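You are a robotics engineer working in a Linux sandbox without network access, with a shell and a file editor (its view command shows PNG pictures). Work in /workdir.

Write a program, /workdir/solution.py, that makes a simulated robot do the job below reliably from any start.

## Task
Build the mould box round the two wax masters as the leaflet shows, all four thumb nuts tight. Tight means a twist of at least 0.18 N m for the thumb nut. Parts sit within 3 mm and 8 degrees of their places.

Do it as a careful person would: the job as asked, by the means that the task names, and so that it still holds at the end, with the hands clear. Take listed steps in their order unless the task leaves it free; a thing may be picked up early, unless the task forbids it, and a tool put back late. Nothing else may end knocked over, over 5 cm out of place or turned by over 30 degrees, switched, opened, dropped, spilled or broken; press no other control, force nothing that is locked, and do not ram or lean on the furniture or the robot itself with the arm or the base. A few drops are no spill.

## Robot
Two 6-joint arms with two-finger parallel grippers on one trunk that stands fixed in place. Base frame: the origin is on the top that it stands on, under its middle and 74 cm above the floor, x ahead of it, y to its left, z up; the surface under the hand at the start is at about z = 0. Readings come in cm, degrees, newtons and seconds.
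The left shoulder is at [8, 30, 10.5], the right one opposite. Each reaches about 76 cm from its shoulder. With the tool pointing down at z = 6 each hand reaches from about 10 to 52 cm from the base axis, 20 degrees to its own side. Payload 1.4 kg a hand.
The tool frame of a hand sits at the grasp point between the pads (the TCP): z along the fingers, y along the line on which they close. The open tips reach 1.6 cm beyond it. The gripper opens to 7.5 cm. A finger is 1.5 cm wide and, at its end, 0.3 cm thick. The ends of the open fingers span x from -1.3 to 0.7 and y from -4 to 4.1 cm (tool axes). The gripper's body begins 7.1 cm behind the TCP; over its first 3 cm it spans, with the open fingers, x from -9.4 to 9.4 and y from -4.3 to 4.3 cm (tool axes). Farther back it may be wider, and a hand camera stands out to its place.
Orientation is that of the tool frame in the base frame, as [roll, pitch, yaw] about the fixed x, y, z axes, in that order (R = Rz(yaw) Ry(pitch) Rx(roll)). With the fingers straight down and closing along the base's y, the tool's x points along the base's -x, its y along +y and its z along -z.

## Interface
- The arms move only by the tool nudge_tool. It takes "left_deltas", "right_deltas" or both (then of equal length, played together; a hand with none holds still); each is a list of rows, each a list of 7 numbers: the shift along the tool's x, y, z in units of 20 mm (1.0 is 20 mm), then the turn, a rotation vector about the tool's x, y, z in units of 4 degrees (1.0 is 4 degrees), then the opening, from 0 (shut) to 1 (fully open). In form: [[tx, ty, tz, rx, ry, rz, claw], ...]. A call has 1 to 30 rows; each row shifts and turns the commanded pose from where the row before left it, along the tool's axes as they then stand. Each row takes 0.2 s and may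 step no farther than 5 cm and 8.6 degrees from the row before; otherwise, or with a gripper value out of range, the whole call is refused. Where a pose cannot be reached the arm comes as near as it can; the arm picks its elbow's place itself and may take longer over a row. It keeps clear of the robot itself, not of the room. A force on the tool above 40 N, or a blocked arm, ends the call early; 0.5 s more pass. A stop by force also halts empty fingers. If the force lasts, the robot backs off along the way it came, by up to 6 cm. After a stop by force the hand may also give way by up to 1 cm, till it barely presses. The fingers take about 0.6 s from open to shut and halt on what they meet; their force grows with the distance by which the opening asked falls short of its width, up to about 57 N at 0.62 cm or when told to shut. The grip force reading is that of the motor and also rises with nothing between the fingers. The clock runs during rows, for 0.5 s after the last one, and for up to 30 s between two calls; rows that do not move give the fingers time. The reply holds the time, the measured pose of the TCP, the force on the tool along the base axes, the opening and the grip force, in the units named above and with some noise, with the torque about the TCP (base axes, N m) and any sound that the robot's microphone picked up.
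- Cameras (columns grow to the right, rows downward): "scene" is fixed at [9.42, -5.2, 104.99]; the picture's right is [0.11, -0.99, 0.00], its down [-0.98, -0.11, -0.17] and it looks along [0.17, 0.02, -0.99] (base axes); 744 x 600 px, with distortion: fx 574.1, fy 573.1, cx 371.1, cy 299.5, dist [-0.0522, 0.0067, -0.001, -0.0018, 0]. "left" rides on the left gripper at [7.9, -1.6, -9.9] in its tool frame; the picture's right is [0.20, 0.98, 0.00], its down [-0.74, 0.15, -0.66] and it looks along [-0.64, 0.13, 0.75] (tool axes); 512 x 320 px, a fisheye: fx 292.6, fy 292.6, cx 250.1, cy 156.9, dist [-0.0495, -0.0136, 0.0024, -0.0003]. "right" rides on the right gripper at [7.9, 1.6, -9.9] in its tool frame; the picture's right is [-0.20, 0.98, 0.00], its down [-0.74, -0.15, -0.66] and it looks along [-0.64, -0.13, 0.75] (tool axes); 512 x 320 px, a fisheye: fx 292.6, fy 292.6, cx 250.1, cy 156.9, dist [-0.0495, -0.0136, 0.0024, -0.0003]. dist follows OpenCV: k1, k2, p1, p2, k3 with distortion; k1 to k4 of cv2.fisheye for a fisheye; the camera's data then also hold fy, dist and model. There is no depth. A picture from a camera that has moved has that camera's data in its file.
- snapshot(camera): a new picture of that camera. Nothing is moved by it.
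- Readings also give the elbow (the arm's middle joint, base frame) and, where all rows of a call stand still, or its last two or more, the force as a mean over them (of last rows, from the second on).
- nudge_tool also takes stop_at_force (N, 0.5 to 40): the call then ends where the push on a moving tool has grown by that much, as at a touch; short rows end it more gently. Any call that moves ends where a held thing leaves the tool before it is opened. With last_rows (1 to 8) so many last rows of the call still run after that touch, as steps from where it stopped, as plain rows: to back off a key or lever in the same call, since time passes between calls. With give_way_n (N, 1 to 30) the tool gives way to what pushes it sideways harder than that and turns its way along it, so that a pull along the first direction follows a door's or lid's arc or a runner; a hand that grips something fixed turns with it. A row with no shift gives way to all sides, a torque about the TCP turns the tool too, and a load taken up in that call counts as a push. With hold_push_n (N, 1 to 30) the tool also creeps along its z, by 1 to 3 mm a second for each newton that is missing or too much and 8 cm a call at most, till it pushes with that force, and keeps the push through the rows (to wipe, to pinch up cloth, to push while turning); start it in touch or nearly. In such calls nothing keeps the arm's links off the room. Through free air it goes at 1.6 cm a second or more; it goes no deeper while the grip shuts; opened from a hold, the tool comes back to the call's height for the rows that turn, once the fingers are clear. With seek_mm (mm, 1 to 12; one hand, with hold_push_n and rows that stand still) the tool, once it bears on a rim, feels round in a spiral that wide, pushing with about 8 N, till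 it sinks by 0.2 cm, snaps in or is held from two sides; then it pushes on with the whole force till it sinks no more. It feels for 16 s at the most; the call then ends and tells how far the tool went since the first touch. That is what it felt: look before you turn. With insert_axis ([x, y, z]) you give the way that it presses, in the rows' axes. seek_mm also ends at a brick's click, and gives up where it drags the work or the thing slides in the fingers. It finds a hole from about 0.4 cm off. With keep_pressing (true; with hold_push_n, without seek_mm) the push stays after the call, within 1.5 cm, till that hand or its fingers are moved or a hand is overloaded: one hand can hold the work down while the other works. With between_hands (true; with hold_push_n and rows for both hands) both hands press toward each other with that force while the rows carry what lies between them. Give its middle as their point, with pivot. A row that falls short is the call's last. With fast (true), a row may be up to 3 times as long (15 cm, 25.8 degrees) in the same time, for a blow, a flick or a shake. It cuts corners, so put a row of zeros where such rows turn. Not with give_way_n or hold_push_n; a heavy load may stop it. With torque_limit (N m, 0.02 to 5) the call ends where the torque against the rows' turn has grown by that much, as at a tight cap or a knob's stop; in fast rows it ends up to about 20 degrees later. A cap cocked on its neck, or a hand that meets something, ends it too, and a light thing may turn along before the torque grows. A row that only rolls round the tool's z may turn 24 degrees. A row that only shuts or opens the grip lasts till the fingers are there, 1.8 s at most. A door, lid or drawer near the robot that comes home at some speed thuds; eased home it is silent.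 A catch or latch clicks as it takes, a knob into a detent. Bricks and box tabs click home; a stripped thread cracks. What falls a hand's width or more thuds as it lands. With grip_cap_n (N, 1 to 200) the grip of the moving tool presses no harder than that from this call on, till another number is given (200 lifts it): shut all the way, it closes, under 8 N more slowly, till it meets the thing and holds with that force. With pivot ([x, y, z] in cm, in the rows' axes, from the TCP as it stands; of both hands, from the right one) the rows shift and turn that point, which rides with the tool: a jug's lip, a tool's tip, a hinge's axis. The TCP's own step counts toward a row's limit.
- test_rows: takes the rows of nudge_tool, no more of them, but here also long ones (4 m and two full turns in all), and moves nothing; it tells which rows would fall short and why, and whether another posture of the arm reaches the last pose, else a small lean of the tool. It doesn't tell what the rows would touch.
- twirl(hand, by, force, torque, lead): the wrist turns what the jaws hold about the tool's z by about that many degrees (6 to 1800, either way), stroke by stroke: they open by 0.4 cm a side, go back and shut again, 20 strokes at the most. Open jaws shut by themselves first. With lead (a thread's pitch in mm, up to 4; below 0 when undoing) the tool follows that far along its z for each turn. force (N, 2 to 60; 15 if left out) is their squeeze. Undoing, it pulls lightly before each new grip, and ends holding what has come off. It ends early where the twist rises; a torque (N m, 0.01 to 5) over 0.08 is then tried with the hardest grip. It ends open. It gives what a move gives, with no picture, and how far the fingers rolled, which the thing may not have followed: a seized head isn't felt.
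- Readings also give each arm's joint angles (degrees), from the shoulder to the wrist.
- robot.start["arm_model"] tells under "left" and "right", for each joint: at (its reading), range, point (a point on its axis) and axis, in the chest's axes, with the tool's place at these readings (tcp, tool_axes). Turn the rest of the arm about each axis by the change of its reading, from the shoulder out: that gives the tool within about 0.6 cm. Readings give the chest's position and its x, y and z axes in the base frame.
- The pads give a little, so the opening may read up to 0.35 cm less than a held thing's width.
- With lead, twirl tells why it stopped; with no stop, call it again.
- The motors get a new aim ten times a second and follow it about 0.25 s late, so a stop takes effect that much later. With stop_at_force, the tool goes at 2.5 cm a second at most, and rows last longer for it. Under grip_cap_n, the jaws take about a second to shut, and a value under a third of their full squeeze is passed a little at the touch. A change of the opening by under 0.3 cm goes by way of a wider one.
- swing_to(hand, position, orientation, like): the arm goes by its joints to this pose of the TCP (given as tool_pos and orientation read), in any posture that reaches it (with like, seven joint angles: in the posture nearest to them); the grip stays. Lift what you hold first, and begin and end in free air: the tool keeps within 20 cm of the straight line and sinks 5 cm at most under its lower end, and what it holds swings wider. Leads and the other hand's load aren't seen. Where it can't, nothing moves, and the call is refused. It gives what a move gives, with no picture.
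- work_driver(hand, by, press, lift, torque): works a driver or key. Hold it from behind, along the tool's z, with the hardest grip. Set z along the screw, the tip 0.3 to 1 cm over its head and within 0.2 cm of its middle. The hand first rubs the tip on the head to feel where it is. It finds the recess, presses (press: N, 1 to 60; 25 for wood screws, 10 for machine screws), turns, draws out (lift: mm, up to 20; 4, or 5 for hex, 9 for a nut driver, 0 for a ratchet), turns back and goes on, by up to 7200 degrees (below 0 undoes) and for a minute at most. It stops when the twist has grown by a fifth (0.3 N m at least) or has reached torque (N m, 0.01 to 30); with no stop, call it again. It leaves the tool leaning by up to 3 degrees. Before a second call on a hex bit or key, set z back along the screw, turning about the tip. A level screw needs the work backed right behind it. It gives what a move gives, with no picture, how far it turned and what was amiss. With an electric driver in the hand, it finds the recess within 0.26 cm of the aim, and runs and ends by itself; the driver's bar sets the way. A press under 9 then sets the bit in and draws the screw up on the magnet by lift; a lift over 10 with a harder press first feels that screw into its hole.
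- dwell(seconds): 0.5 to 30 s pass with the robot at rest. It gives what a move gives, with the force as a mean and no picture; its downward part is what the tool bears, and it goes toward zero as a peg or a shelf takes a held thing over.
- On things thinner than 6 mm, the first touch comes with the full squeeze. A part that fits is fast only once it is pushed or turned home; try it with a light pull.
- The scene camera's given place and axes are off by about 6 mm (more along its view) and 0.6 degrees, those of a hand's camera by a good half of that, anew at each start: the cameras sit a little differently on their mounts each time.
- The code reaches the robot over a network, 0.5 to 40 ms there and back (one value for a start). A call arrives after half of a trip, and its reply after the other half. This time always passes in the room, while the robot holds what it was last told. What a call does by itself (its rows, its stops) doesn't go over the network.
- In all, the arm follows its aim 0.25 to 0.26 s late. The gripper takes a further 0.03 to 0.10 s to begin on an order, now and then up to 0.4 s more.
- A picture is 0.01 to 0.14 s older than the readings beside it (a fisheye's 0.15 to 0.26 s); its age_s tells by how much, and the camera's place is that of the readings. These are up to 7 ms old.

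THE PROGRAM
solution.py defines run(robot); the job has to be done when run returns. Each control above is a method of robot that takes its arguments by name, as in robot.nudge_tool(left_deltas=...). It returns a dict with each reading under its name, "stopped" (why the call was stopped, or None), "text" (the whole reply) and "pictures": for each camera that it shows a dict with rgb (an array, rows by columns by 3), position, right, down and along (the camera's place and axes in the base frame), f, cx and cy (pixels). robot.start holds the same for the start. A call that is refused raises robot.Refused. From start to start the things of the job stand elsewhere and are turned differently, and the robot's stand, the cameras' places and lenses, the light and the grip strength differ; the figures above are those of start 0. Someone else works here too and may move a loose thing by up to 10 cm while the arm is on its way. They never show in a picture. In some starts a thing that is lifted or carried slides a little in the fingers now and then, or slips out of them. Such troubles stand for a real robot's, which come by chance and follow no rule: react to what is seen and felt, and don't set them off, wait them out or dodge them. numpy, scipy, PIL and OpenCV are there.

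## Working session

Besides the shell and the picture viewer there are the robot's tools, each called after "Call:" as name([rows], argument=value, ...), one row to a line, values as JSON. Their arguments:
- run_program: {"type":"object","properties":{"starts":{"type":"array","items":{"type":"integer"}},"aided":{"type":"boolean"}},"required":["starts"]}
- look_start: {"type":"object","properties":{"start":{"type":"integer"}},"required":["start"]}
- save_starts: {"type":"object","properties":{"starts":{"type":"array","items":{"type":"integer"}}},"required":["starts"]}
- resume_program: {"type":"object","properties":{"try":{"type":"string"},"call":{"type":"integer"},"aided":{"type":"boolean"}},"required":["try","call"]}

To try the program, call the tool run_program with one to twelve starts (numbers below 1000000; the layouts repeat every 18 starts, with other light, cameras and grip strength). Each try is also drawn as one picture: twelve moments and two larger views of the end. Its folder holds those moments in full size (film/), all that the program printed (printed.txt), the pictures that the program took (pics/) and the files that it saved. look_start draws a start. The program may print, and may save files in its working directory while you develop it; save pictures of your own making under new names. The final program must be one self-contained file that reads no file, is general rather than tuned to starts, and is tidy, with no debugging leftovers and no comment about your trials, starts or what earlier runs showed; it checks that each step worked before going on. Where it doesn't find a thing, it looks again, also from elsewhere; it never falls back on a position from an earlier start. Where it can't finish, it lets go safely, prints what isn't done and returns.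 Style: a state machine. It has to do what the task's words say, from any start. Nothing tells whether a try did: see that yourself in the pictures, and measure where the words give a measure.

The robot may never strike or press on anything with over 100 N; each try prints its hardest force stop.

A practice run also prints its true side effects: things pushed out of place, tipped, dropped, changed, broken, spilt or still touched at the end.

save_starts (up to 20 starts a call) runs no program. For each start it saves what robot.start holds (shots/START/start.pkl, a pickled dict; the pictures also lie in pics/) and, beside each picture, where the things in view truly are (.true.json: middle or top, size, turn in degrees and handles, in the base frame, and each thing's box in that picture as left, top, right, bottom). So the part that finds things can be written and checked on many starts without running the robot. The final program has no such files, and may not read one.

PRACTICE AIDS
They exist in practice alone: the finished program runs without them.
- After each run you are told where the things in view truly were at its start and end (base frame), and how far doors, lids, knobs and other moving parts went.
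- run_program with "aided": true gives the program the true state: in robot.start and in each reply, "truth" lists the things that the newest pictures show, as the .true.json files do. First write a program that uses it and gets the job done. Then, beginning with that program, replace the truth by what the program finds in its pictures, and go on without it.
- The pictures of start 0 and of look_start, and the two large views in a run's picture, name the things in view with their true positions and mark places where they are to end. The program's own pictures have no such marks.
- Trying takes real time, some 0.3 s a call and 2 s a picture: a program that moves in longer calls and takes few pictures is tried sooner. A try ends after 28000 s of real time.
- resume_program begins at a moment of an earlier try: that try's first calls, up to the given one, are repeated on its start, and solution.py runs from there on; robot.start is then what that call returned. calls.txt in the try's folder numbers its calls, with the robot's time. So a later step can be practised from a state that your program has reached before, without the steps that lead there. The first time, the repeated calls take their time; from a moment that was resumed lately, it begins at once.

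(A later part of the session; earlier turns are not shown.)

```bash
cd /workdir/dev; cat src/p6_find.py src/p7_job.py
```

```text
# ======================================================================================
# Finding things on the table
# ======================================================================================

CELL = 0.5
CELLS = np.stack(np.meshgrid(np.arange(2, 68, CELL), np.arange(-56, 62, CELL), [0.0], indexing="ij"), -1)[:, :, 0]
# Kind, its tint, the height of the middle of its patch, and the least and most area of that patch.
PATCHES = [(ROSE, "red", 1.5, 5, 15), (DAISY, "yellow", 1.2, 7.5, 17), (NUT, "yellow", 0.9, 3, 8.5), (POST, "pale", 4.5, 0.9, 9)]


def tints(view):
    """Masks of the pixels by their colour beside that of the table."""
    uv = view.project(CELLS[8:-24:4, 16:-32:4])
    colours = sample(view.colour, uv)[view.shows(uv)]
    colours = colours[np.abs(colours[:, 2] - np.median(colours[:, 2])) < 0.2] if len(colours) else np.zeros((1, 3))
    table = np.median(colours[colours[:, 1] >= np.percentile(colours[:, 1], 60)], axis=0)
    light, green, warm = np.moveaxis(cv2.GaussianBlur(view.colour - table.astype(np.float32), (0, 0), 0.8), -1, 0)
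    grey = (green < -0.1) & (np.abs(warm) < 0.25)
    return {"table": (green > -0.1) & (np.abs(warm) < 0.22), "grey": grey, "pale": grey & (light > -0.25),
            "yellow": (green > 0.15) & (warm > 0.5), "red": (green < -0.4) & (warm > 0.2),
            "wood": (green < 0.15) & (green > -0.45) & (warm > 0.3), "blue": warm < -0.35}


def in_sight(view, points, hiders):
    """Which points the view shows, and not too flatly."""
    rays = points - view.T[:3, 3]
    shown = view.shows(view.project(points)) & (-rays[..., 2] > 0.4 * norm(rays, axis=-1))
    shown[shown] = unhidden(points[shown], view.T[:3, 3], hiders)
    return shown


def from_above(views, tint, z):
    """For each cell at the height z, the share of the views that show this tint there, and of those that show the table."""
    votes = np.zeros((3,) + CELLS.shape[:2])
    for view in views:
        uv, shown = view.project(CELLS + z * Z), in_sight(view, CELLS + z * Z, view.hiders)
        votes += shown * np.array([sample(view.tints[name].astype(np.float32), uv) for name in (tint, "table")] + [shown])
    return votes[:2] / np.maximum(votes[2], 1)


def stencil(inner, outer, yaw):
    """Weights of cells: 1 within a rectangle, and -1 from there to a larger one."""
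    reach = np.arange(-int(norm(outer) / 2 / CELL), int(norm(outer) / 2 / CELL) + 1) * CELL
    places = np.abs(np.stack(np.meshgrid(reach, reach, indexing="ij"), -1) @ rz(yaw)[:2, :2])
    inside = [np.clip((np.divide(size, 2) - places) / CELL + 0.5, 0, 1).prod(axis=-1) for size in (inner, outer)]
    return (2 * inside[0] - inside[1]).astype(np.float32)


def find_rectangle(views, tint, z, size, yaws, least, allowed=True):
    """The pose of a rectangle of this tint with the table round it, or None."""
    share, table = from_above(views, tint, z)
    evidence = np.clip(share - 2 * table, -1, 1).astype(np.float32)
    best = None
    for yaw in rad(yaws):
        weights = stencil(size, np.add(size, 3), yaw)
        score = cv2.filter2D(evidence, -1, weights / np.abs(weights).sum(), borderType=cv2.BORDER_CONSTANT) * allowed
        if score.max() > least:
            best, least = upright(*CELLS.reshape(-1, 3)[score.argmax()], yaw), score.max()
    return best


def left_edge(views):
    """How far the table reaches on the left, where the room's wall stands."""
    grey, table = from_above(views, "grey", 0)
    return CELLS[0, np.argmax(np.cumsum((table - 2 * grey + 0.01)[20:].sum(axis=0) * (CELLS[0, :, 1] > 38))), 1]


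def fit_upright(view, kind, T, shift, turn, search):
    """Fits a thing that stands at about T. A post or a rose is tried at several turns if turn is None."""
    turns = {POST: (0, 30, 60), ROSE: (0, 18, 36, 54)}.get(kind, (0,)) if turn is None else (0,)
    doubt = spread([shift, shift, 0.1], [0.3, 0.3, turn or 12])
    fits = [fit_edges(view, kind.edges, T @ pose(rz(rad(by))), doubt, search, (5, 3, 2, 2), view.hiders) for by in turns]
    return max(fits, key=lambda fit: fit.agreement)


def sighting(view, kind, fit):
    """A fit as a thing. It counts the more the nearer and the better it was seen."""
    return Thing(kind, upright(*fit.T[:3, 3], heading(fit.T)), fit.agreement * fit.share / norm(fit.T[:3, 3] - view.T[:3, 3]))


def small_things(view):
    """The masters, nuts and posts that stand on the table in this view."""
    found = []
    for kind, tint, z, least, most in PATCHES:
        mask = cv2.morphologyEx(view.tints[tint].astype(np.uint8) & view.open, cv2.MORPH_CLOSE, np.ones((5, 5)))
        _, _, stats, centres = cv2.connectedComponentsWithStats(mask)
        places = view.on_level(centres[1:], z)
        distances = norm(places - view.T[:3, 3], axis=1)
        areas = stats[1:, cv2.CC_STAT_AREA] * (distances / view.focal[0]) ** 2
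        for x, y, _ in places[(areas > least) & (areas < most) & (distances < 55) & in_sight(view, places, view.hiders)]:
            fit = fit_upright(view, kind, upright(x, y), 1.0, None, 9)
            if fit.agreement > 0.55 and fit.share > 0.6:
                found.append(sighting(view, kind, fit))
    return found


def is_gone(view, thing):
    """Whether the view shows plainly that a small thing is no longer there."""
    for kind, tint, z, *_ in PATCHES:
        if kind is thing.kind and norm(thing.place - view.T[:3, 3]) < 40:
            points = thing.place + [(x, y, z) for x, y in product(np.linspace(-1.8, 1.8, 10), repeat=2)]
            return in_sight(view, points, view.hiders).all() and sample(view.tints[tint].astype(np.float32), view.project(points)[None]).sum() < 2
    return False


def best_sighting(views, kind, T):
    """The best that the four nearest views of the place T show of such a thing there; its trust is 0 if that is poor."""
    views = sorted((view for view in views if in_sight(view, T[None, :3, 3] + Z, view.hiders)[0]),
                   key=lambda view: norm(view.T[:3, 3] - T[:3, 3]))[:4]
    fits = [(view, fit_upright(view, kind, T, 0.4, 3, 9)) for view in views]
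    return max((sighting(view, kind, fit) for view, fit in fits if fit.agreement > 0.45),
               key=lambda thing: thing.trust, default=Thing(kind, T))


def find_frame(views):
    """The frame, and its rest if it lies on that."""
    T = find_rectangle(views, "blue", 1.5, (14.4, 10.4), range(0, 180, 5), 0.3)
    if T is None:
        return []
    frame = max((best_sighting(views, FRAME, moved(T, z * Z)) for z in (1.2, 0)), key=lambda thing: thing.trust)
    rest = Thing(FRAME_REST, moved(frame.T, -frame.place[2] * Z))
    return [] if not frame.trust else [frame, rest] if frame.place[2] > 0.6 else [frame]


def find_walls(views):
    """The walls' rest and the walls that stand in its slots, the long ones at one end and the short at the other."""
    T = find_rectangle(views, "wood", 0.4, (13, 16.5), np.arange(0, 180, 2.5), 0.5)
    if T is None:
        return []
    slots = list(zip((LONG_WALL, LONG_WALL, SHORT_WALL, SHORT_WALL), (6.3, 2.1, -2.1, -6.3)))
    walls = max(([best_sighting(views, kind, T @ upright(0, end * y, 0.8)) for kind, y in slots] for end in (1, -1)),
                key=lambda walls: sum(wall.trust for wall in walls))
    return [Thing(WALL_REST, T)] + [wall for wall in walls if wall.trust]


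SPOTS = CELLS[6:-4:6, 6:-12:6].reshape(-1, 3) + 2 * Z


@cache
def lookouts(arm):
    """Poses of the open hand to look from: each with its joint angles, and with how well it shows each of the spots."""
    view, sign = arm.view(Shot(arm.side, arm.robot.start["pictures"][arm.side], arm.q, arm.play, FULL_GAP)), SIDES[arm.side]
    view.open = cv2.erode(view.open, np.ones((23, 23)))
    found = []
    for x, y, z, yaw, tilt, roll in product((20, 28, 36), (0, 9, 18, 27, 36), (15, 21), range(-120, 121, 30), (-30, -15, 0, 15), (-15, 0, 15)):
        T = tool_pose((x, sign * y, z), yaw, tilt, roll)
        q, margin = joints_for(arm.side, T)
        if margin > 12:
            view.T = T @ arm.mount
            distances = norm(SPOTS - view.T[:3, 3], axis=1)
            found.append((T, q, in_sight(view, SPOTS, arm_boxes(arm.side, q)[:2]) * np.clip((54 - distances) / 24, 0, 0.85)))
    return [np.array(column, np.float32) for column in zip(*found)]


# ======================================================================================
# The cell: the arms, and all that is known of what stands round them
# ======================================================================================

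ROBOT = [drum(9, 0, 100)] + [box for y in (30, -30) for box in (block(9, 20, 0, 0.6, 6, y), drum(11, 0, 12, 6, y))]
LOW_AIR = block(200, 200, 0, 4.6)


def side_wall(y):
    return block(300, 20, 0, 100, 0, y + 10)


def viewpoint(target, yaw, tilt, distance):
    """The tool's pose at which its camera sees a target ahead of the fingers."""
    R = tool_pose((0, 0, 0), yaw, tilt)[:3, :3]
    return pose(R, target - R @ (np.array([7.9, 0, -9.9]) + distance * np.array([-0.44, 0, 0.9])))


class Trouble(Exception):
    """A step did not work."""


class Cell:
    def __init__(self, robot):
        self.robot, self.calibration = robot, Calibration()
        self.arms = {side: Arm(robot, side, self.calibration) for side in SIDES}
        self.steps = leaflet_steps()
        self.room = [block(200, 200, 0, 8.5), block(20, 200, 0, 45, 61), side_wall(42)]    # till it has been seen
        self.plate_known = False
        self.things, self.held = [], None
        self.shots, self.wanted = [], None

    @property
    def seats(self):
        return [seat for step in self.steps for seat in step]

    def pose_of(self, seat):
        return self.calibration.plate @ moved(seat.T, seat.proud * Z)

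    def other(self, arm):
        return next(other for other in self.arms.values() if other is not arm)

    def fixtures(self):
        """The boxes of the robot's stand, of the plate and of what is built on it."""
        built = [box for seat in self.seats if seat.filled for box in Thing(seat.kind, self.pose_of(seat)).boxes]
        return ROBOT + built + [box.at(self.calibration.plate) for box in PLATE_BOXES if self.plate_known]

    def obstacles(self, arm, but=None):
        """What an arm has to keep clear of while the other is parked."""
        other = self.other(arm).side
        loose = [box for thing in self.things if thing is not but for box in thing.boxes]
        return self.room + self.fixtures() + loose + arm_boxes(other, joints_for(other, self.parking(other))[0])

    # ---- moving ----

    @staticmethod
    def parking(side):
        return tool_pose((24, 33 * SIDES[side], 18), 0, 12)

    def park(self, arm):
        if not near(arm.T, self.parking(arm.side), 2, 10):
            self.travel(arm, self.parking(arm.side))

    def use(self, arm):
        self.park(self.other(arm))
        return arm

    def travel(self, arm, T):
        points = [hand_points(arm.side, round(arm.gap, 1))] + [box.points() for box in (self.held.boxes if self.held else [])]
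        way = way_between(arm, T, np.vstack(points), self.obstacles(arm) + [LOW_AIR])
        if way is None:
            raise Trouble("there is no free way")
        self.expect(arm.follow(way))

    @staticmethod
    def expect(stopped):
        if stopped:
            raise Trouble(stopped)

    # ---- seeing ----

    def shoot(self, arm):
        shot, other = arm.shoot(), self.other(arm)
        shot.hiders = arm_boxes(arm.side, arm.q)[:2] + arm_boxes(other.side, other.q)
        return shot

    def view(self, shot, clear=False):
        """A shot as a view. What stands in the way is left out, unless clear is asked for."""
        view = self.arms[shot.side].view(shot)
        view.hiders += ROBOT if clear else self.fixtures() + [box for thing in self.things if thing.kind is LEAFLET for box in thing.boxes]
        return view

    def want(self, weights):
        """Begins a new look round, with a weight for each spot of the table."""
        self.shots, self.wanted = [], weights / weights.sum()

    def look_out(self, last):
        """Takes a shot from where the wanted spots show best, by the last arm if it will do. None if little is left to see."""
        options = []
        for arm in self.arms.values():
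            poses, postures, shown = lookouts(arm)
            gains = shown @ self.wanted
            merits = gains / (1 + 0.25 * np.abs(postures - arm.q).max(axis=1)) * (1 if arm is last else 0.4)
            options += [(merits[k], arm, poses[k].astype(float), postures[k], shown[k]) for k in np.flatnonzero(gains > 0.008)]
        for _, arm, T, q, shown in sorted(options, key=lambda option: -option[0]):
            if arm_room(arm.side, q, T, hand_points(arm.side, FULL_GAP), self.obstacles(arm)) > 2:
                self.wanted = self.wanted * (1 - shown)
                if self.use(arm).gap < FULL_GAP - 0.3:
                    arm.set_gap(FULL_GAP)
                self.travel(arm, T)
                self.shots.append(self.shoot(arm))
                return self.shots[-1]
        return None

    def notice(self, view):
        """Brings the list of small things up to date with a view."""
        self.things = [thing for thing in self.things if not is_gone(view, thing)]
        for seen in small_things(view):
            known = min((thing for thing in self.things if thing.kind is seen.kind),
                        key=lambda thing: norm(thing.place - seen.place), default=None)
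            off = norm(known.place - seen.place) if known else np.inf
            if off > 2.5:
                self.things.append(seen)
            elif seen.trust > 0.8 * known.trust:
                known.T, known.trust = seen.T, seen.trust

    def find_large(self):
        """Looks in the shots for the frame and the walls, as far as they are missing."""
        for finder, kinds in ((find_frame, {FRAME}), (find_walls, set(WALLS))):
            if kinds & set(self.missing()):
                found = finder([self.view(shot) for shot in self.shots])
                if any(thing.kind in kinds for thing in found):
                    renewed = {thing.kind for thing in found}
                    self.things = [thing for thing in self.things if thing.kind not in renewed] + found

    def missing(self):
        """The kinds of which fewer are known than seats are left."""
        return list(Counter(seat.kind for seat in self.seats if not seat.filled) - Counter(thing.kind for thing in self.things))

    def assembly_edges(self, eye):
        """The edges of the plate, and of what is fixed to it well enough to steer by."""
        def bare(kind):
            return [tuple(seat.T[:2, 3]) for seat in self.seats if seat.kind is kind and not seat.filled]

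        edges = [plate_edges(eye)] + [model(eye, studs) for model, studs in ((stud_edges, bare(NUT)), (shank_edges, bare(POST))) if studs]
        edges += [turned(post_edges(apply(inv(seat.T), eye)), seat.T) for seat in self.seats if seat.kind is POST and seat.filled]
        return np.vstack(edges)

    def sight(self, arm, shot, search=0):
        """Corrects the calibration by what a new shot shows of the plate."""
        view, calibration = arm.view(shot), self.calibration
        for box in self.held.boxes if self.held else []:
            view.cover(box.points(20), arm.T)
        hiders = [box for thing in self.things for box in thing.boxes] + self.fixtures()
        fit = fit_edges(view, self.assembly_edges, calibration.plate, 4 * calibration.plate_doubt(arm.side, arm.q, arm.play),
                        search, (10, 7, 5, 3, 2, 2) if search else (5, 3, 2, 2), hiders)
        before = inv(calibration.plate) @ arm.T  # dev
        if fit.agreement > 0.55:
            calibration.learn(arm.side, arm.q, arm.play, fit)
        note("sight %.2f share %.2f" % (fit.agreement, fit.share), (inv(calibration.plate) @ arm.T - before)[:3, 3])  # dev
        return fit.agreement > 0.55

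    def locate(self, arm, view, thing, search):
        """Finds the exact pose of a thing close to the hand."""
        level = 0.07 + self.calibration.level_doubt(arm.side, arm.q, arm.play, thing.T)
        guess = upright(*thing.place[:2], self.level_of(thing), heading(thing.T))
        fit = fit_edges(view, thing.kind.edges, guess, spread([0.5, 0.5, level], [0.3, 0.3, 10 if thing.kind is ROSE else 3]),
                        search, (5, 3, 2, 2), view.hiders, thing.T)
        note("locate %.2f share %.2f level %.2f z %.2f" % (fit.agreement, fit.share, level, fit.T[2, 3]), fit.T[:3, 3] - thing.place)  # dev
        if fit.agreement > 0.45:
            thing.T, thing.trust = upright(*fit.T[:3, 3], heading(fit.T)), sighting(view, thing.kind, fit).trust
        return fit.agreement > 0.45

    @staticmethod
    def level_of(thing):
        return 0.8 if thing.kind in WALLS else 1.2 if thing.kind is FRAME and thing.place[2] > 0.6 else 0.0
```

```bash
cd /workdir/dev; cat src/p8_job.py
```

```text
# ======================================================================================
# The job: a state machine. Each state does one step, checks it, and returns the next state.
# ======================================================================================

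MOST_TROUBLES, MOST_SEARCHES = 30, 3
AIMS = [(0, 0), (0, 0), (0.15, 0), (-0.15, 0), (0, 0.15), (0, -0.15), (0.3, 0), (-0.3, 0)]
INSETS = [0.19, 0.07, 0.3, 0.19, 0.0, 0.4]
SPIN_HEIGHT, SNUG_TWIST, TIGHT_TWIST = 2.15, 0.1, 0.33


@dataclass
class Task:
    """One carry of a thing: to its seat or, with none, to a place on the table that suits the next grip."""
    cost: float
    arm: Arm
    thing: Thing
    hold: np.ndarray                # the tool in the frame of the grip
    yaw: float                      # of that frame, before the carry
    goal: np.ndarray                # that frame afterwards, in the plate's frame
    seat: Seat = None
    sweep: float = 0.0              # by which the hand can turn a nut there
    gripped: np.ndarray = None      # the thing in the tool's frame, as long as it does not slide

    @property
    def frame(self):
        """The thing's pose, turned as near to the planned yaw as its shape allows."""
        turn, step = self.yaw - heading(self.thing.T), 2 * np.pi / self.thing.kind.folds
        return self.thing.T @ pose(rz(turn if self.thing.kind.folds > 4 else round(turn / step) * step))

    @property
    def tool(self):
        return self.frame @ self.hold


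class Job(Cell):
    def __init__(self, robot):
        super().__init__(robot)
        self.arm, self.task = self.arms["left"], None
        self.troubles, self.searches, self.shunned = 0, 0, []

    def step(self, state):
        try:
            return state()
        except (Trouble, self.robot.Refused) as trouble:
            print("%s: %s" % (state.__name__, str(trouble)[:70]))
            note("TROUBLE", trouble)  # dev
            self.troubles += 1
            return self.recover if self.troubles < MOST_TROUBLES else self.finish

    # ---- getting to know the table ----

    def survey(self):
        """Finds where the cameras sit, and takes pictures of the whole table."""
        for arm in self.arms.values():
            self.park(arm)
            for yaw in (-30, 30, -60, 60):
                if arm.find_mount():
                    break
                self.travel(arm, tool_pose((28, 20 * SIDES[arm.side], 18), yaw))
            else:
                raise Trouble("the fingers do not show")
            self.park(arm)
        self.want(np.ones(len(SPOTS)))
        while self.look_out(self.arm):
            self.arm = self.arms[self.shots[-1].side]
        return self.find_plate

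    def find_plate(self):
        views = [self.view(shot) for shot in self.shots]
        T = find_rectangle(views, "grey", PLATE_TOP, (14, 18), range(-40, 41, 4), 0.3, CELLS[..., 0] < 46)
        if T is None:
            raise Trouble("the plate does not show")
        self.calibration.guess_plate(T, 2.0, 3.0)
        return self.calibrate

    def calibrate(self):
        """Has each hand look at the plate from the sides that tell most about its errors."""
        calibration = self.calibration
        for arm in (self.arm, self.other(self.arm)):
            self.arm, boxes, views = self.use(arm), self.obstacles(arm), []
            for yaw, tilt, distance in product(range(-150, 151, 20), (0, 12, 24, 36), (21, 26)):
                T = viewpoint(calibration.plate[:3, 3] + Z, yaw, tilt, distance)
                q, margin = arm.joints(T)
                if margin > 5 and arm_room(arm.side, q, T, hand_points(arm.side, FULL_GAP), boxes) > 1.3:
                    views.append((T, q))
            good = 0
            while good < 6 and views:
                told = [np.linalg.slogdet(calibration.plate_doubt(arm.side, q, arm.play))[1] - (1 if good else 8) * np.abs(q - arm.q).max()
                        for _, q in views]
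                self.travel(arm, views.pop(int(np.argmax(told)))[0])
                self.shots.append(self.shoot(arm))
                good += self.sight(arm, self.shots[-1], (45, 30, 24, 24, 12, 12)[good])
            if good < 6:
                raise Trouble("the plate does not show well")
        return self.take_stock

    def take_stock(self):
        views = [self.view(shot) for shot in self.shots]
        leaflet = find_rectangle(views, "grey", 0, (4, 42), range(-20, 21, 2), 0.15, CELLS[..., 0] > 46)
        if leaflet is None:
            raise Trouble("the leaflet does not show")
        self.things, self.plate_known = [Thing(LEAFLET, leaflet)], True
        self.room = [side_wall(left_edge(views) - 1), block(20, 300, 0, 100, 81)]
        for shot in self.shots:
            self.notice(self.view(shot))
        self.find_large()
        note("stock", self.calibration.x[-3:], leaflet[:2, 3], left_edge(views), [(t.kind.name, t.place[:2].round(1).tolist()) for t in self.things])  # dev
        self.want(np.ones(len(SPOTS)))
        return self.choose

    def search(self):
        """Looks for what is missing: first near where it was, then everywhere."""
        shot = self.look_out(self.arm)
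        if shot is None:
            self.searches += 1
            self.want(np.random.default_rng(self.searches).random(len(SPOTS)) ** 3)
            return self.choose
        self.arm = self.arms[shot.side]
        self.notice(self.view(shot))
        self.find_large()
        return self.choose

    def lose(self, thing, place):
        if thing in self.things:
            self.things.remove(thing)
        self.held, self.searches = None, 0
        self.want(np.exp(-norm(SPOTS[:, :2] - place[:2], axis=1) ** 2 / 120) + 0.01)

    # ---- choosing ----

    def choose(self):
        """Picks the next thing to do in the first step of the leaflet that is not done."""
        seats = next(([seat for seat in step if not seat.done] for step in self.steps if not all(seat.done for seat in step)), None)
        if seats is None:
            return self.finish
        if any(seat.filled for seat in seats):
            return self.tighten
        if self.missing() and self.searches < MOST_SEARCHES:
            return self.search
        things = [thing for thing in self.things if any(thing.kind is seat.kind for seat in seats)]
        takes = [self.takes(thing) for thing in things]
        puts = [self.puts(seat.kind, self.pose_of(seat), seat) for seat in seats]
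        tasks = [[self.join(thing, take, put, seat) for seat, put in zip(seats, puts)] for thing, take in zip(things, takes)]
        costs = np.array([[task.cost if task else 30 + 30 * (thing.kind is not seat.kind) for task, seat in zip(row, seats)]
                          for row, thing in zip(tasks, things)]).reshape(len(things), len(seats))
        for i, k in sorted(zip(*linear_sum_assignment(costs)), key=lambda pair: costs[pair]):
            self.task = tasks[i][k] or self.relay(things[i], takes[i], seats[k], puts[k])
            if self.task:
                task = self.task  # dev
                note("task", task.thing.kind.name, task.thing.place, task.arm.side, "cost %.1f tilt %d" % (task.cost, 180 - lean(task.hold)), task.goal[:3, 3], "sweep %d" % deg(task.sweep), "seat" if task.seat else "RELAY")  # dev
                return self.approach
        return self.finish

    def dislike(self, arm, T):
        return 3 * sum(side == arm.side and near(T, bad, 2, 18) for side, bad in self.shunned)

    def takes(self, thing):
        """For each arm and hold, the cost and the frame of the best grip on a thing."""
        found = {}
        for arm in self.arms.values():
            boxes = self.obstacles(arm, thing)
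            for k, (hold, cost) in enumerate(thing.kind.holds):
                found[arm, k] = min(((cost + taking_strain(arm, thing.kind, T @ hold, boxes) + self.dislike(arm, T @ hold), T)
                                     for T in turns_of(thing.kind, thing.T)), key=lambda option: option[0])
        return found

    def puts(self, kind, goal, seat=None, but=None):
        """For each arm and hold, the cost, the frame and the sweep of the best way to put such a thing down there."""
        found = {}
        for arm in self.arms.values():
            boxes = self.obstacles(arm, but)
            for k, (hold, _) in enumerate(kind.holds):
                if seat and kind is NUT:
                    first, last = spin_range(arm, goal[:3, 3], hold, boxes)
                    T = upright(*goal[:3, 3], first)
                    options = [(4 / (first - last) if first - last > 0.8 else np.inf, T, first - last)]
                else:
                    options = [(putting_strain(arm, kind, T @ hold, boxes), T, 0.0) for T in turns_of(kind, goal)]
                found[arm, k] = min(((cost + self.dislike(arm, T @ hold), T, sweep) for cost, T, sweep in options), key=lambda option: option[0])
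        return found

    def join(self, thing, takes, puts, seat=None):
        """The cheapest task in which one hold does for taking and for putting, or None."""
        if seat and seat.kind is not thing.kind:
            return None
        cost, (arm, k) = min(((takes[key][0] + puts[key][0] + 0.3 * (key[0] is not self.arm), key) for key in takes), key=lambda option: option[0])
        goal = inv(self.calibration.plate) @ puts[arm, k][1]
        return None if cost == np.inf else Task(cost, arm, thing, thing.kind.holds[k][0], heading(takes[arm, k][1]), goal, seat, puts[arm, k][2])

    def free_places(self, thing):
        """Poses on the table with room for a thing and the fingers, those between the arms first."""
        boxes = [box for box in self.obstacles(self.arm, thing) if box.bounds[0][2] < 5]
        size = max(norm(box.points(20)[:, :2], axis=1).max() for box in thing.kind.boxes)
        places = SPOTS[np.min([box.distance(SPOTS - 1.5 * Z) for box in boxes], axis=0) > size + 2.5]
        return [upright(x, y) for x, y, _ in sorted(places, key=lambda place: norm(place[:2] - (22, 0)))]

    def relay(self, thing, takes, seat, puts):
        """A task that brings a thing to where a grip for its seat can be had, or None."""
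        if seat.kind is not thing.kind or thing.kind in WALLS:
            return None
        found = []
        for T in self.free_places(thing)[:40]:
            task = self.join(thing, takes, self.puts(thing.kind, T, but=thing))
            self.things.remove(thing)
            onward = task and self.join(thing, self.takes(Thing(thing.kind, T)), puts, seat)
            self.things.append(thing)
            if onward:
                found.append((task.cost + onward.cost, task))
                if len(found) == 4:
                    break
        return min(found, key=lambda option: option[0], default=(0, None))[1]

    # ---- fetching ----

    def approach(self):
        """Goes over the thing and sees whether it is still there."""
        task = self.task
        arm, thing, planned = self.use(task.arm), task.thing, task.tool
        self.arm = arm
        arm.set_gap(thing.kind.width + thing.kind.room)
        self.travel(arm, backed(planned, 6))
        arm.settle(backed(planned, 6), within=0.2, tries=2)
        view = self.view(self.shoot(arm))
        thing.trust = 0.0
        self.notice(view)
        if thing not in self.things or not self.locate(arm, view, thing, 20):
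            self.lose(thing, thing.place)
            raise Trouble("the %s is not where it was" % thing.kind.name)
        if not near(planned, task.tool, 1.5, 12) or taking_strain(arm, thing.kind, task.tool, self.obstacles(arm, thing)) == np.inf:
            raise Trouble("the %s lies otherwise than planned" % thing.kind.name)
        return self.grip

    def grip(self):
        task, arm = self.task, self.arm
        thing, kind = task.thing, task.thing.kind
        if not near(arm.T, backed(task.tool, 6), 0.5, 4):
            self.expect(arm.slide(backed(task.tool, 5)))
        self.expect(arm.slide(task.tool))
        arm.settle(task.tool, within=0.1, tries=2)
        if not self.locate(arm, self.view(self.shoot(arm)), thing, 0):
            raise Trouble("the %s is not between the fingers" % kind.name)
        arm.settle(task.tool, within=0.1, tries=2)
        off = inv(arm.T) @ task.tool
        arm.send([arm.command] * 5, gap=0, grip_cap_n=kind.squeeze)
        note("gap", arm.gap, "off", off[:3, 3])  # dev
        if abs(arm.gap - kind.width) > 0.4:
            arm.set_gap(kind.width + kind.room)
            raise Trouble("the fingers missed the %s" % kind.name)
        turn = inv(task.frame) @ thing.T
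        task.gripped = pose(ry(np.arctan2(off[0, 2], off[2, 2])), off[:3, 3] * [1, 0, 1]) @ inv(task.hold) @ turn
        task.goal = task.goal @ turn
        self.things.remove(thing)
        self.held = Thing(kind, task.gripped)
        return self.lift

    def lift(self):
        arm = self.arm
        above = moved(arm.T, 2 * Z)
        self.expect(arm.trace(straight(arm.T, above, 1) + straight(above, backed(above, 4.5))))
        self.check_hold(self.shoot(arm))
        return self.carry

    def holding(self):
        return abs(self.arm.gap - self.held.kind.width) < (0.25 if self.held.kind in WALLS else 0.6)

    def check_hold(self, shot):
        """Measures how the thing lies in the fingers, also if it has slid."""
        task, arm, held = self.task, self.arm, self.held
        if not self.holding():
            raise Trouble("the %s has left the fingers" % held.kind.name)
        view, A = self.view(shot), carry_over(held.T)
        firm = spread([0.15, 0.05, 0.08 if held.kind in WALLS else 0.15], [0.7, 3, 4 if held.kind is ROSE else 0.7])
        stayed, slid = [fit_edges(view, held.kind.held_edges or held.kind.edges, arm.T @ task.gripped, A @ doubt @ A.T,
                                  search, (6, 4, 3, 2, 2), view.hiders, arm.T @ held.T)
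                        for doubt, search in ((firm, 0), (firm + spread([0.4, 0, 0.6], [0, 8, 0]), 27))]
        for f in (stayed, slid):  # dev
            d = step_between(np.eye(4), inv(arm.T) @ f.T @ inv(task.gripped))  # dev
            note("  in hand %.2f share %.2f" % (f.agreement, f.share), (inv(arm.T) @ f.T - task.gripped)[:3, 3], deg(d[3:]), "gap", arm.gap)  # dev
        if slid.agreement > max(0.45, stayed.agreement + 0.1):
            held.T = task.gripped = inv(arm.T) @ slid.T
            note("SLID")  # dev
        elif stayed.agreement > 0.35:
            held.T = inv(arm.T) @ stayed.T

    def tool_for(self, shift=(0, 0, 0)):
        """The tool's pose at which the held thing is at its goal, shifted."""
        return moved(self.calibration.plate @ self.task.goal, shift) @ inv(self.held.T)

    def height(self):
        """Of the held thing above its goal."""
        note("   at", (inv(self.calibration.plate) @ self.arm.T @ self.held.T - self.task.goal)[:3, 3], "lean %.1f" % lean(self.arm.T @ self.held.T), self.arm.reply[self.arm.side + "_ft_force"], "gap", self.arm.gap)  # dev
        return (self.arm.T @ self.held.T)[2, 3] - self.task.goal[2, 3]

    def take_aim(self):
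        shot = self.shoot(self.arm)
        if not self.sight(self.arm, shot):
            self.sight(self.arm, shot, 12)
        self.check_hold(shot)

    def carry(self):
        task, kind = self.task, self.held.kind
        self.travel(self.arm, self.tool_for((kind.rise if task.seat else 6) * Z))
        if not task.seat:
            return self.set_down
        self.take_aim()
        return self.tilt_in if kind in WALLS else self.slip_on

    # ---- putting ----

    def set_down(self):
        """Puts the thing on the table."""
        arm = self.arm
        shot = self.shoot(arm)
        self.check_hold(shot)
        self.expect(arm.slide(self.tool_for(0.6 * Z)))
        arm.lead(self.tool_for(0.6 * Z), [self.tool_for(z * Z) for z in (0.2, -0.2, -0.6)])
        self.height()  # dev
        self.things.append(Thing(self.held.kind, upright(*(arm.T @ self.held.T)[:2, 3], 0, heading(arm.T @ self.held.T))))
        self.let_go(6)
        return self.choose

    def let_go(self, rise):
        arm = self.arm
        arm.set_gap(self.held.kind.width + 0.9)
        self.held = None
        self.expect(arm.slide(moved(arm.T, rise * Z)))

    def slip_on(self):
        """Lowers a part with a hole over its pin or studs, aiming anew each time that it is held up."""
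        arm, kind, seat = self.arm, self.held.kind, self.task.seat
        entry = kind.entry - seat.proud
        for aim in AIMS:
            def at(z):
                return self.tool_for(z * Z + rz(heading(arm_pose)) @ np.r_[aim, 0])

            arm_pose = arm.T
            self.expect(arm.slide(at(entry + 0.6)))
            self.take_aim()
            arm.settle(at(entry + 0.5), self.held.place)
            self.height()  # dev
            arm.steer(at(entry + 0.5), [at(entry + z) for z in (0.2, -0.1, -0.4)], self.held.place)
            self.height()  # dev
            self.expect(arm.lead(at(entry - 0.4), [at(entry - 0.9)]))
            if kind is NUT:
                if self.height() < 0.35 and self.start_thread(at(entry - 0.9)):
                    return self.release
            elif self.height() < entry - 0.3:
                self.expect(arm.lead(at(entry - 0.9), [at(z) for z in np.linspace(entry - 1, -0.7, 2 + int(entry * 1.5))]))
                if self.height() < 0.3:
                    return self.release
            self.shoot(arm)  # dev
            note("RETRY")  # dev
        raise Trouble("the %s does not go on" % kind.name)

    def start_thread(self, start):
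        """Turns the nut on its stud under a light push, and tries it with a light pull."""
        arm, sweep, axis = self.arm, self.task.sweep, pose(None, (self.calibration.plate @ self.task.goal)[:3, 3])
        poses = [axis @ pose(rz(-sweep * share)) @ inv(axis) @ start for share in eased(int(deg(sweep) / 11) + 2)]
        self.expect(arm.lead(start, poses, fast=True))
        before = self.height()
        note("   twist", arm.twist)  # dev
        arm.lead(poses[-1], [moved(poses[-1], z * Z) for z in (0.8, 1.5, 1.5)])
        if self.height() - before < 0.3:
            arm.lead(moved(poses[-1], 1.5 * Z), [moved(poses[-1], 0.5 * Z)])
            return True
        self.expect(arm.slide(moved(arm.T, Z)))
        self.expect(arm.trace([axis @ pose(rz(sweep * share)) @ inv(axis) @ arm.T for share in eased(int(deg(sweep) / 5) + 2)]))
        return False

    def tilt_in(self):
        """Sets the wall's near corner in its groove, pushes it along, levels the wall and lowers it."""
        arm, held = self.arm, self.held
        half = held.kind.boxes[0].half[0]
        for inset in INSETS:
            goal = self.calibration.plate @ self.task.goal
            end = np.copysign(1, (inv(goal) @ arm.T)[0, 0])
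            corner, tilt = np.array([end * half, 0, 0]), 0.95 / (2 * half)

            def at(inward, z, share):
                return goal @ pose(ry(end * tilt * share), corner + (-end * inward, 0, z)) @ pose(None, -corner) @ inv(held.T)

            point = apply(held.T, corner)
            self.expect(arm.lead(arm.T, [at(inset, 4.95, 1)]))
            arm.settle(at(inset, 4.95, 1), point, within=0.06)
            arm.steer(at(inset, 4.95, 1), [at(inset, z, 1) for z in (4.6, 4.25, 3.9)], point)
            note("   corner", apply(inv(goal) @ arm.T @ held.T, corner) - corner)  # dev
            self.shoot(arm)  # dev
            arm.lead(at(inset, 3.9, 1), [at(-0.35, 3.9, 1)])
            arm.steer(at(-0.35, 3.9, 1), [at(-0.35, 3.9, 0.4), at(-0.35, 3.7, 0), at(0, 3.2, 0)], point, 0)
            if self.height() < 3.95:
                self.expect(arm.lead(at(0, 3.2, 0), [at(0, z, 0) for z in np.linspace(2.9, -0.7, 9)]))
                if self.height() < 0.3:
                    return self.release
            self.shoot(arm)  # dev
            note("RETRY")  # dev
            self.expect(arm.slide(moved(arm.T, (held.kind.rise - self.height()) * Z)))
            self.take_aim()
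        raise Trouble("the %s does not go in" % held.kind.name)

    def release(self):
        """Lets go of a part in its seat, and sees that it sits there."""
        task, arm = self.task, self.arm
        self.let_go(task.seat.kind.rise)
        view = self.view(self.shoot(arm))
        goal = self.calibration.plate @ task.goal
        fit = fit_edges(view, task.seat.kind.edges, goal, spread(0.15, [2, 2, 10]), 6, (5, 3, 2, 2), view.hiders)
        note("PLACED %s %.2f share %.2f" % (task.seat.kind.name, fit.agreement, fit.share), (fit.T - goal)[:3, 3], "lean %.1f" % lean(fit.T))  # dev
        task.seat.filled = True
        return self.choose

    # ---- tightening ----

    def nut_height(self, arm, seat):
        """Measures by how much a nut stands above its seat."""
        seat.filled = False
        view = self.view(self.shoot(arm))
        seat.filled = True
        fit = fit_edges(view, nut_edges, self.pose_of(seat), spread([0.05, 0.05, 0.3], [1, 1, 1]), 6, (5, 3, 2, 2))
        note("   nut %.2f" % fit.agreement, (fit.T - self.calibration.plate @ seat.T)[:3, 3])  # dev
        return fit.T[2, 3] - seat.T[2, 3] if fit.agreement > 0.45 else None

    def tighten(self):
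        """Spins a nut down stroke by stroke, then turns it with the hardest grip till it is tight."""
        seat = next(seat for seat in self.seats if seat.filled and not seat.done)
        options = []
        for arm, tilt in product(self.arms.values(), (0, 10, 20, 30)):
            hold = tool_pose(SPIN_HEIGHT * Z, 0, tilt)
            seat.filled = False
            first, last = spin_range(arm, (self.calibration.plate @ seat.T)[:3, 3], hold, self.obstacles(arm))
            seat.filled = True
            options.append((deg(first - last) - 2 * tilt + 30 * (arm is self.arm), arm, hold, first, last))
        _, arm, hold, first, last = max(options, key=lambda option: option[0])
        note("spin", arm.side, "tilt %d" % (180 - lean(hold)), deg(first), deg(last))  # dev
        self.arm, self.task = self.use(arm), None

        def at(yaw):
            return upright(*self.pose_of(seat)[:3, 3], yaw) @ hold

        def sweep(start, end):
            return [at(start + (end - start) * share) for share in eased(int(deg(first - last) / 15) + 2)]

        arm.set_gap(NUT.width + 1.4)
        self.travel(arm, moved(at(first), 3 * Z))
        self.sight(arm, self.shoot(arm))
        self.expect(arm.slide(at(first)))
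        arm.settle(at(first), within=0.1, tries=2)
        twists = []
        for stroke in range(int(1.6 * THREAD_START / THREAD_PITCH * 2 * np.pi / (first - last)) + 2):
            self.expect(arm.trace(sweep(first, last), free=False, gap=0, grip_cap_n=NUT.squeeze, fast=True))
            twists.append(arm.twist)
            note("   stroke", stroke, arm.twist, "gap", arm.gap, arm.T[:3, 3] - at(last)[:3, 3], "lag %.1f" % deg(step_between(arm.T, at(last))[5]), arm.reply[arm.side + "_ft_force"], arm.reply["clock"])  # dev
            seat.proud = max(0.01, seat.proud - THREAD_PITCH * (first - last) / (2 * np.pi))
            self.expect(arm.trace(sweep(last, first), gap=NUT.width + 1.4, fast=True))
            note("   back", arm.twist, arm.T[:3, 3] - at(first)[:3, 3])  # dev
            height = self.nut_height(arm, seat)
            if height is not None:
                seat.proud = max(0.01, (seat.proud + height) / 2)
            if seat.proud < 0.2 and abs(twists[-1] - np.median(twists)) > SNUG_TWIST:
                break
        middle = (first + last) / 2
        self.expect(arm.trace(sweep(first, middle + 0.5), fast=True))
        for yaw in middle + 0.5 - rad(np.arange(5, 16, 5)):
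            arm.trace([at(yaw)], free=False)
        free = arm.twist
        arm.send([arm.command] * 4, gap=0, grip_cap_n=200)
        for by in range(4, 50, 4):
            arm.trace([at(yaw - rad(by))], free=False)
            note("   tighten", by, "%.2f %.2f" % (free, arm.twist), "turned %.1f" % deg(step_between(at(yaw), arm.T)[5]))  # dev
            if abs(arm.twist - free) > TIGHT_TWIST:
                break
        seat.proud = 0.0
        arm.set_gap(NUT.width + 1.4)
        self.nut_height(arm, seat)
        self.expect(arm.slide(moved(arm.T, 3 * Z)))
        return self.choose

    # ---- when a step has not worked ----

    def recover(self):
        """Brings the hand up into free air, and goes on from what it then holds."""
        arm, task = self.arm, self.task
        self.shoot(arm)  # dev
        if not self.plate_known:
            return self.survey
        if self.held and not self.holding():
            self.lose(task.thing, arm.T[:3, 3])
        elif task and task.thing in self.things:
            self.shunned.append((arm.side, task.tool))
        if not self.held and arm.claw == 0:
            arm.set_gap(arm.gap + 1.4)
        if arm.T[2, 3] < 14:
            arm.slide(moved(arm.T, min(6, 14 - arm.T[2, 3]) * Z))
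        return self.carry if self.held else self.choose

    def finish(self):
        """Parks the arms and tells what is left undone."""
        for arm in (self.arm, self.other(self.arm)):
            try:
                self.park(arm)
            except Trouble:
                pass
        left = [seat.kind.name for seat in self.seats if not seat.done]
        print("Not done: " + ", ".join(left) if left else "The mould box is built and its nuts are tight.")


def run(robot):
    job = Job(robot)
    state = job.survey
    while state:
        state = job.step(state)
```

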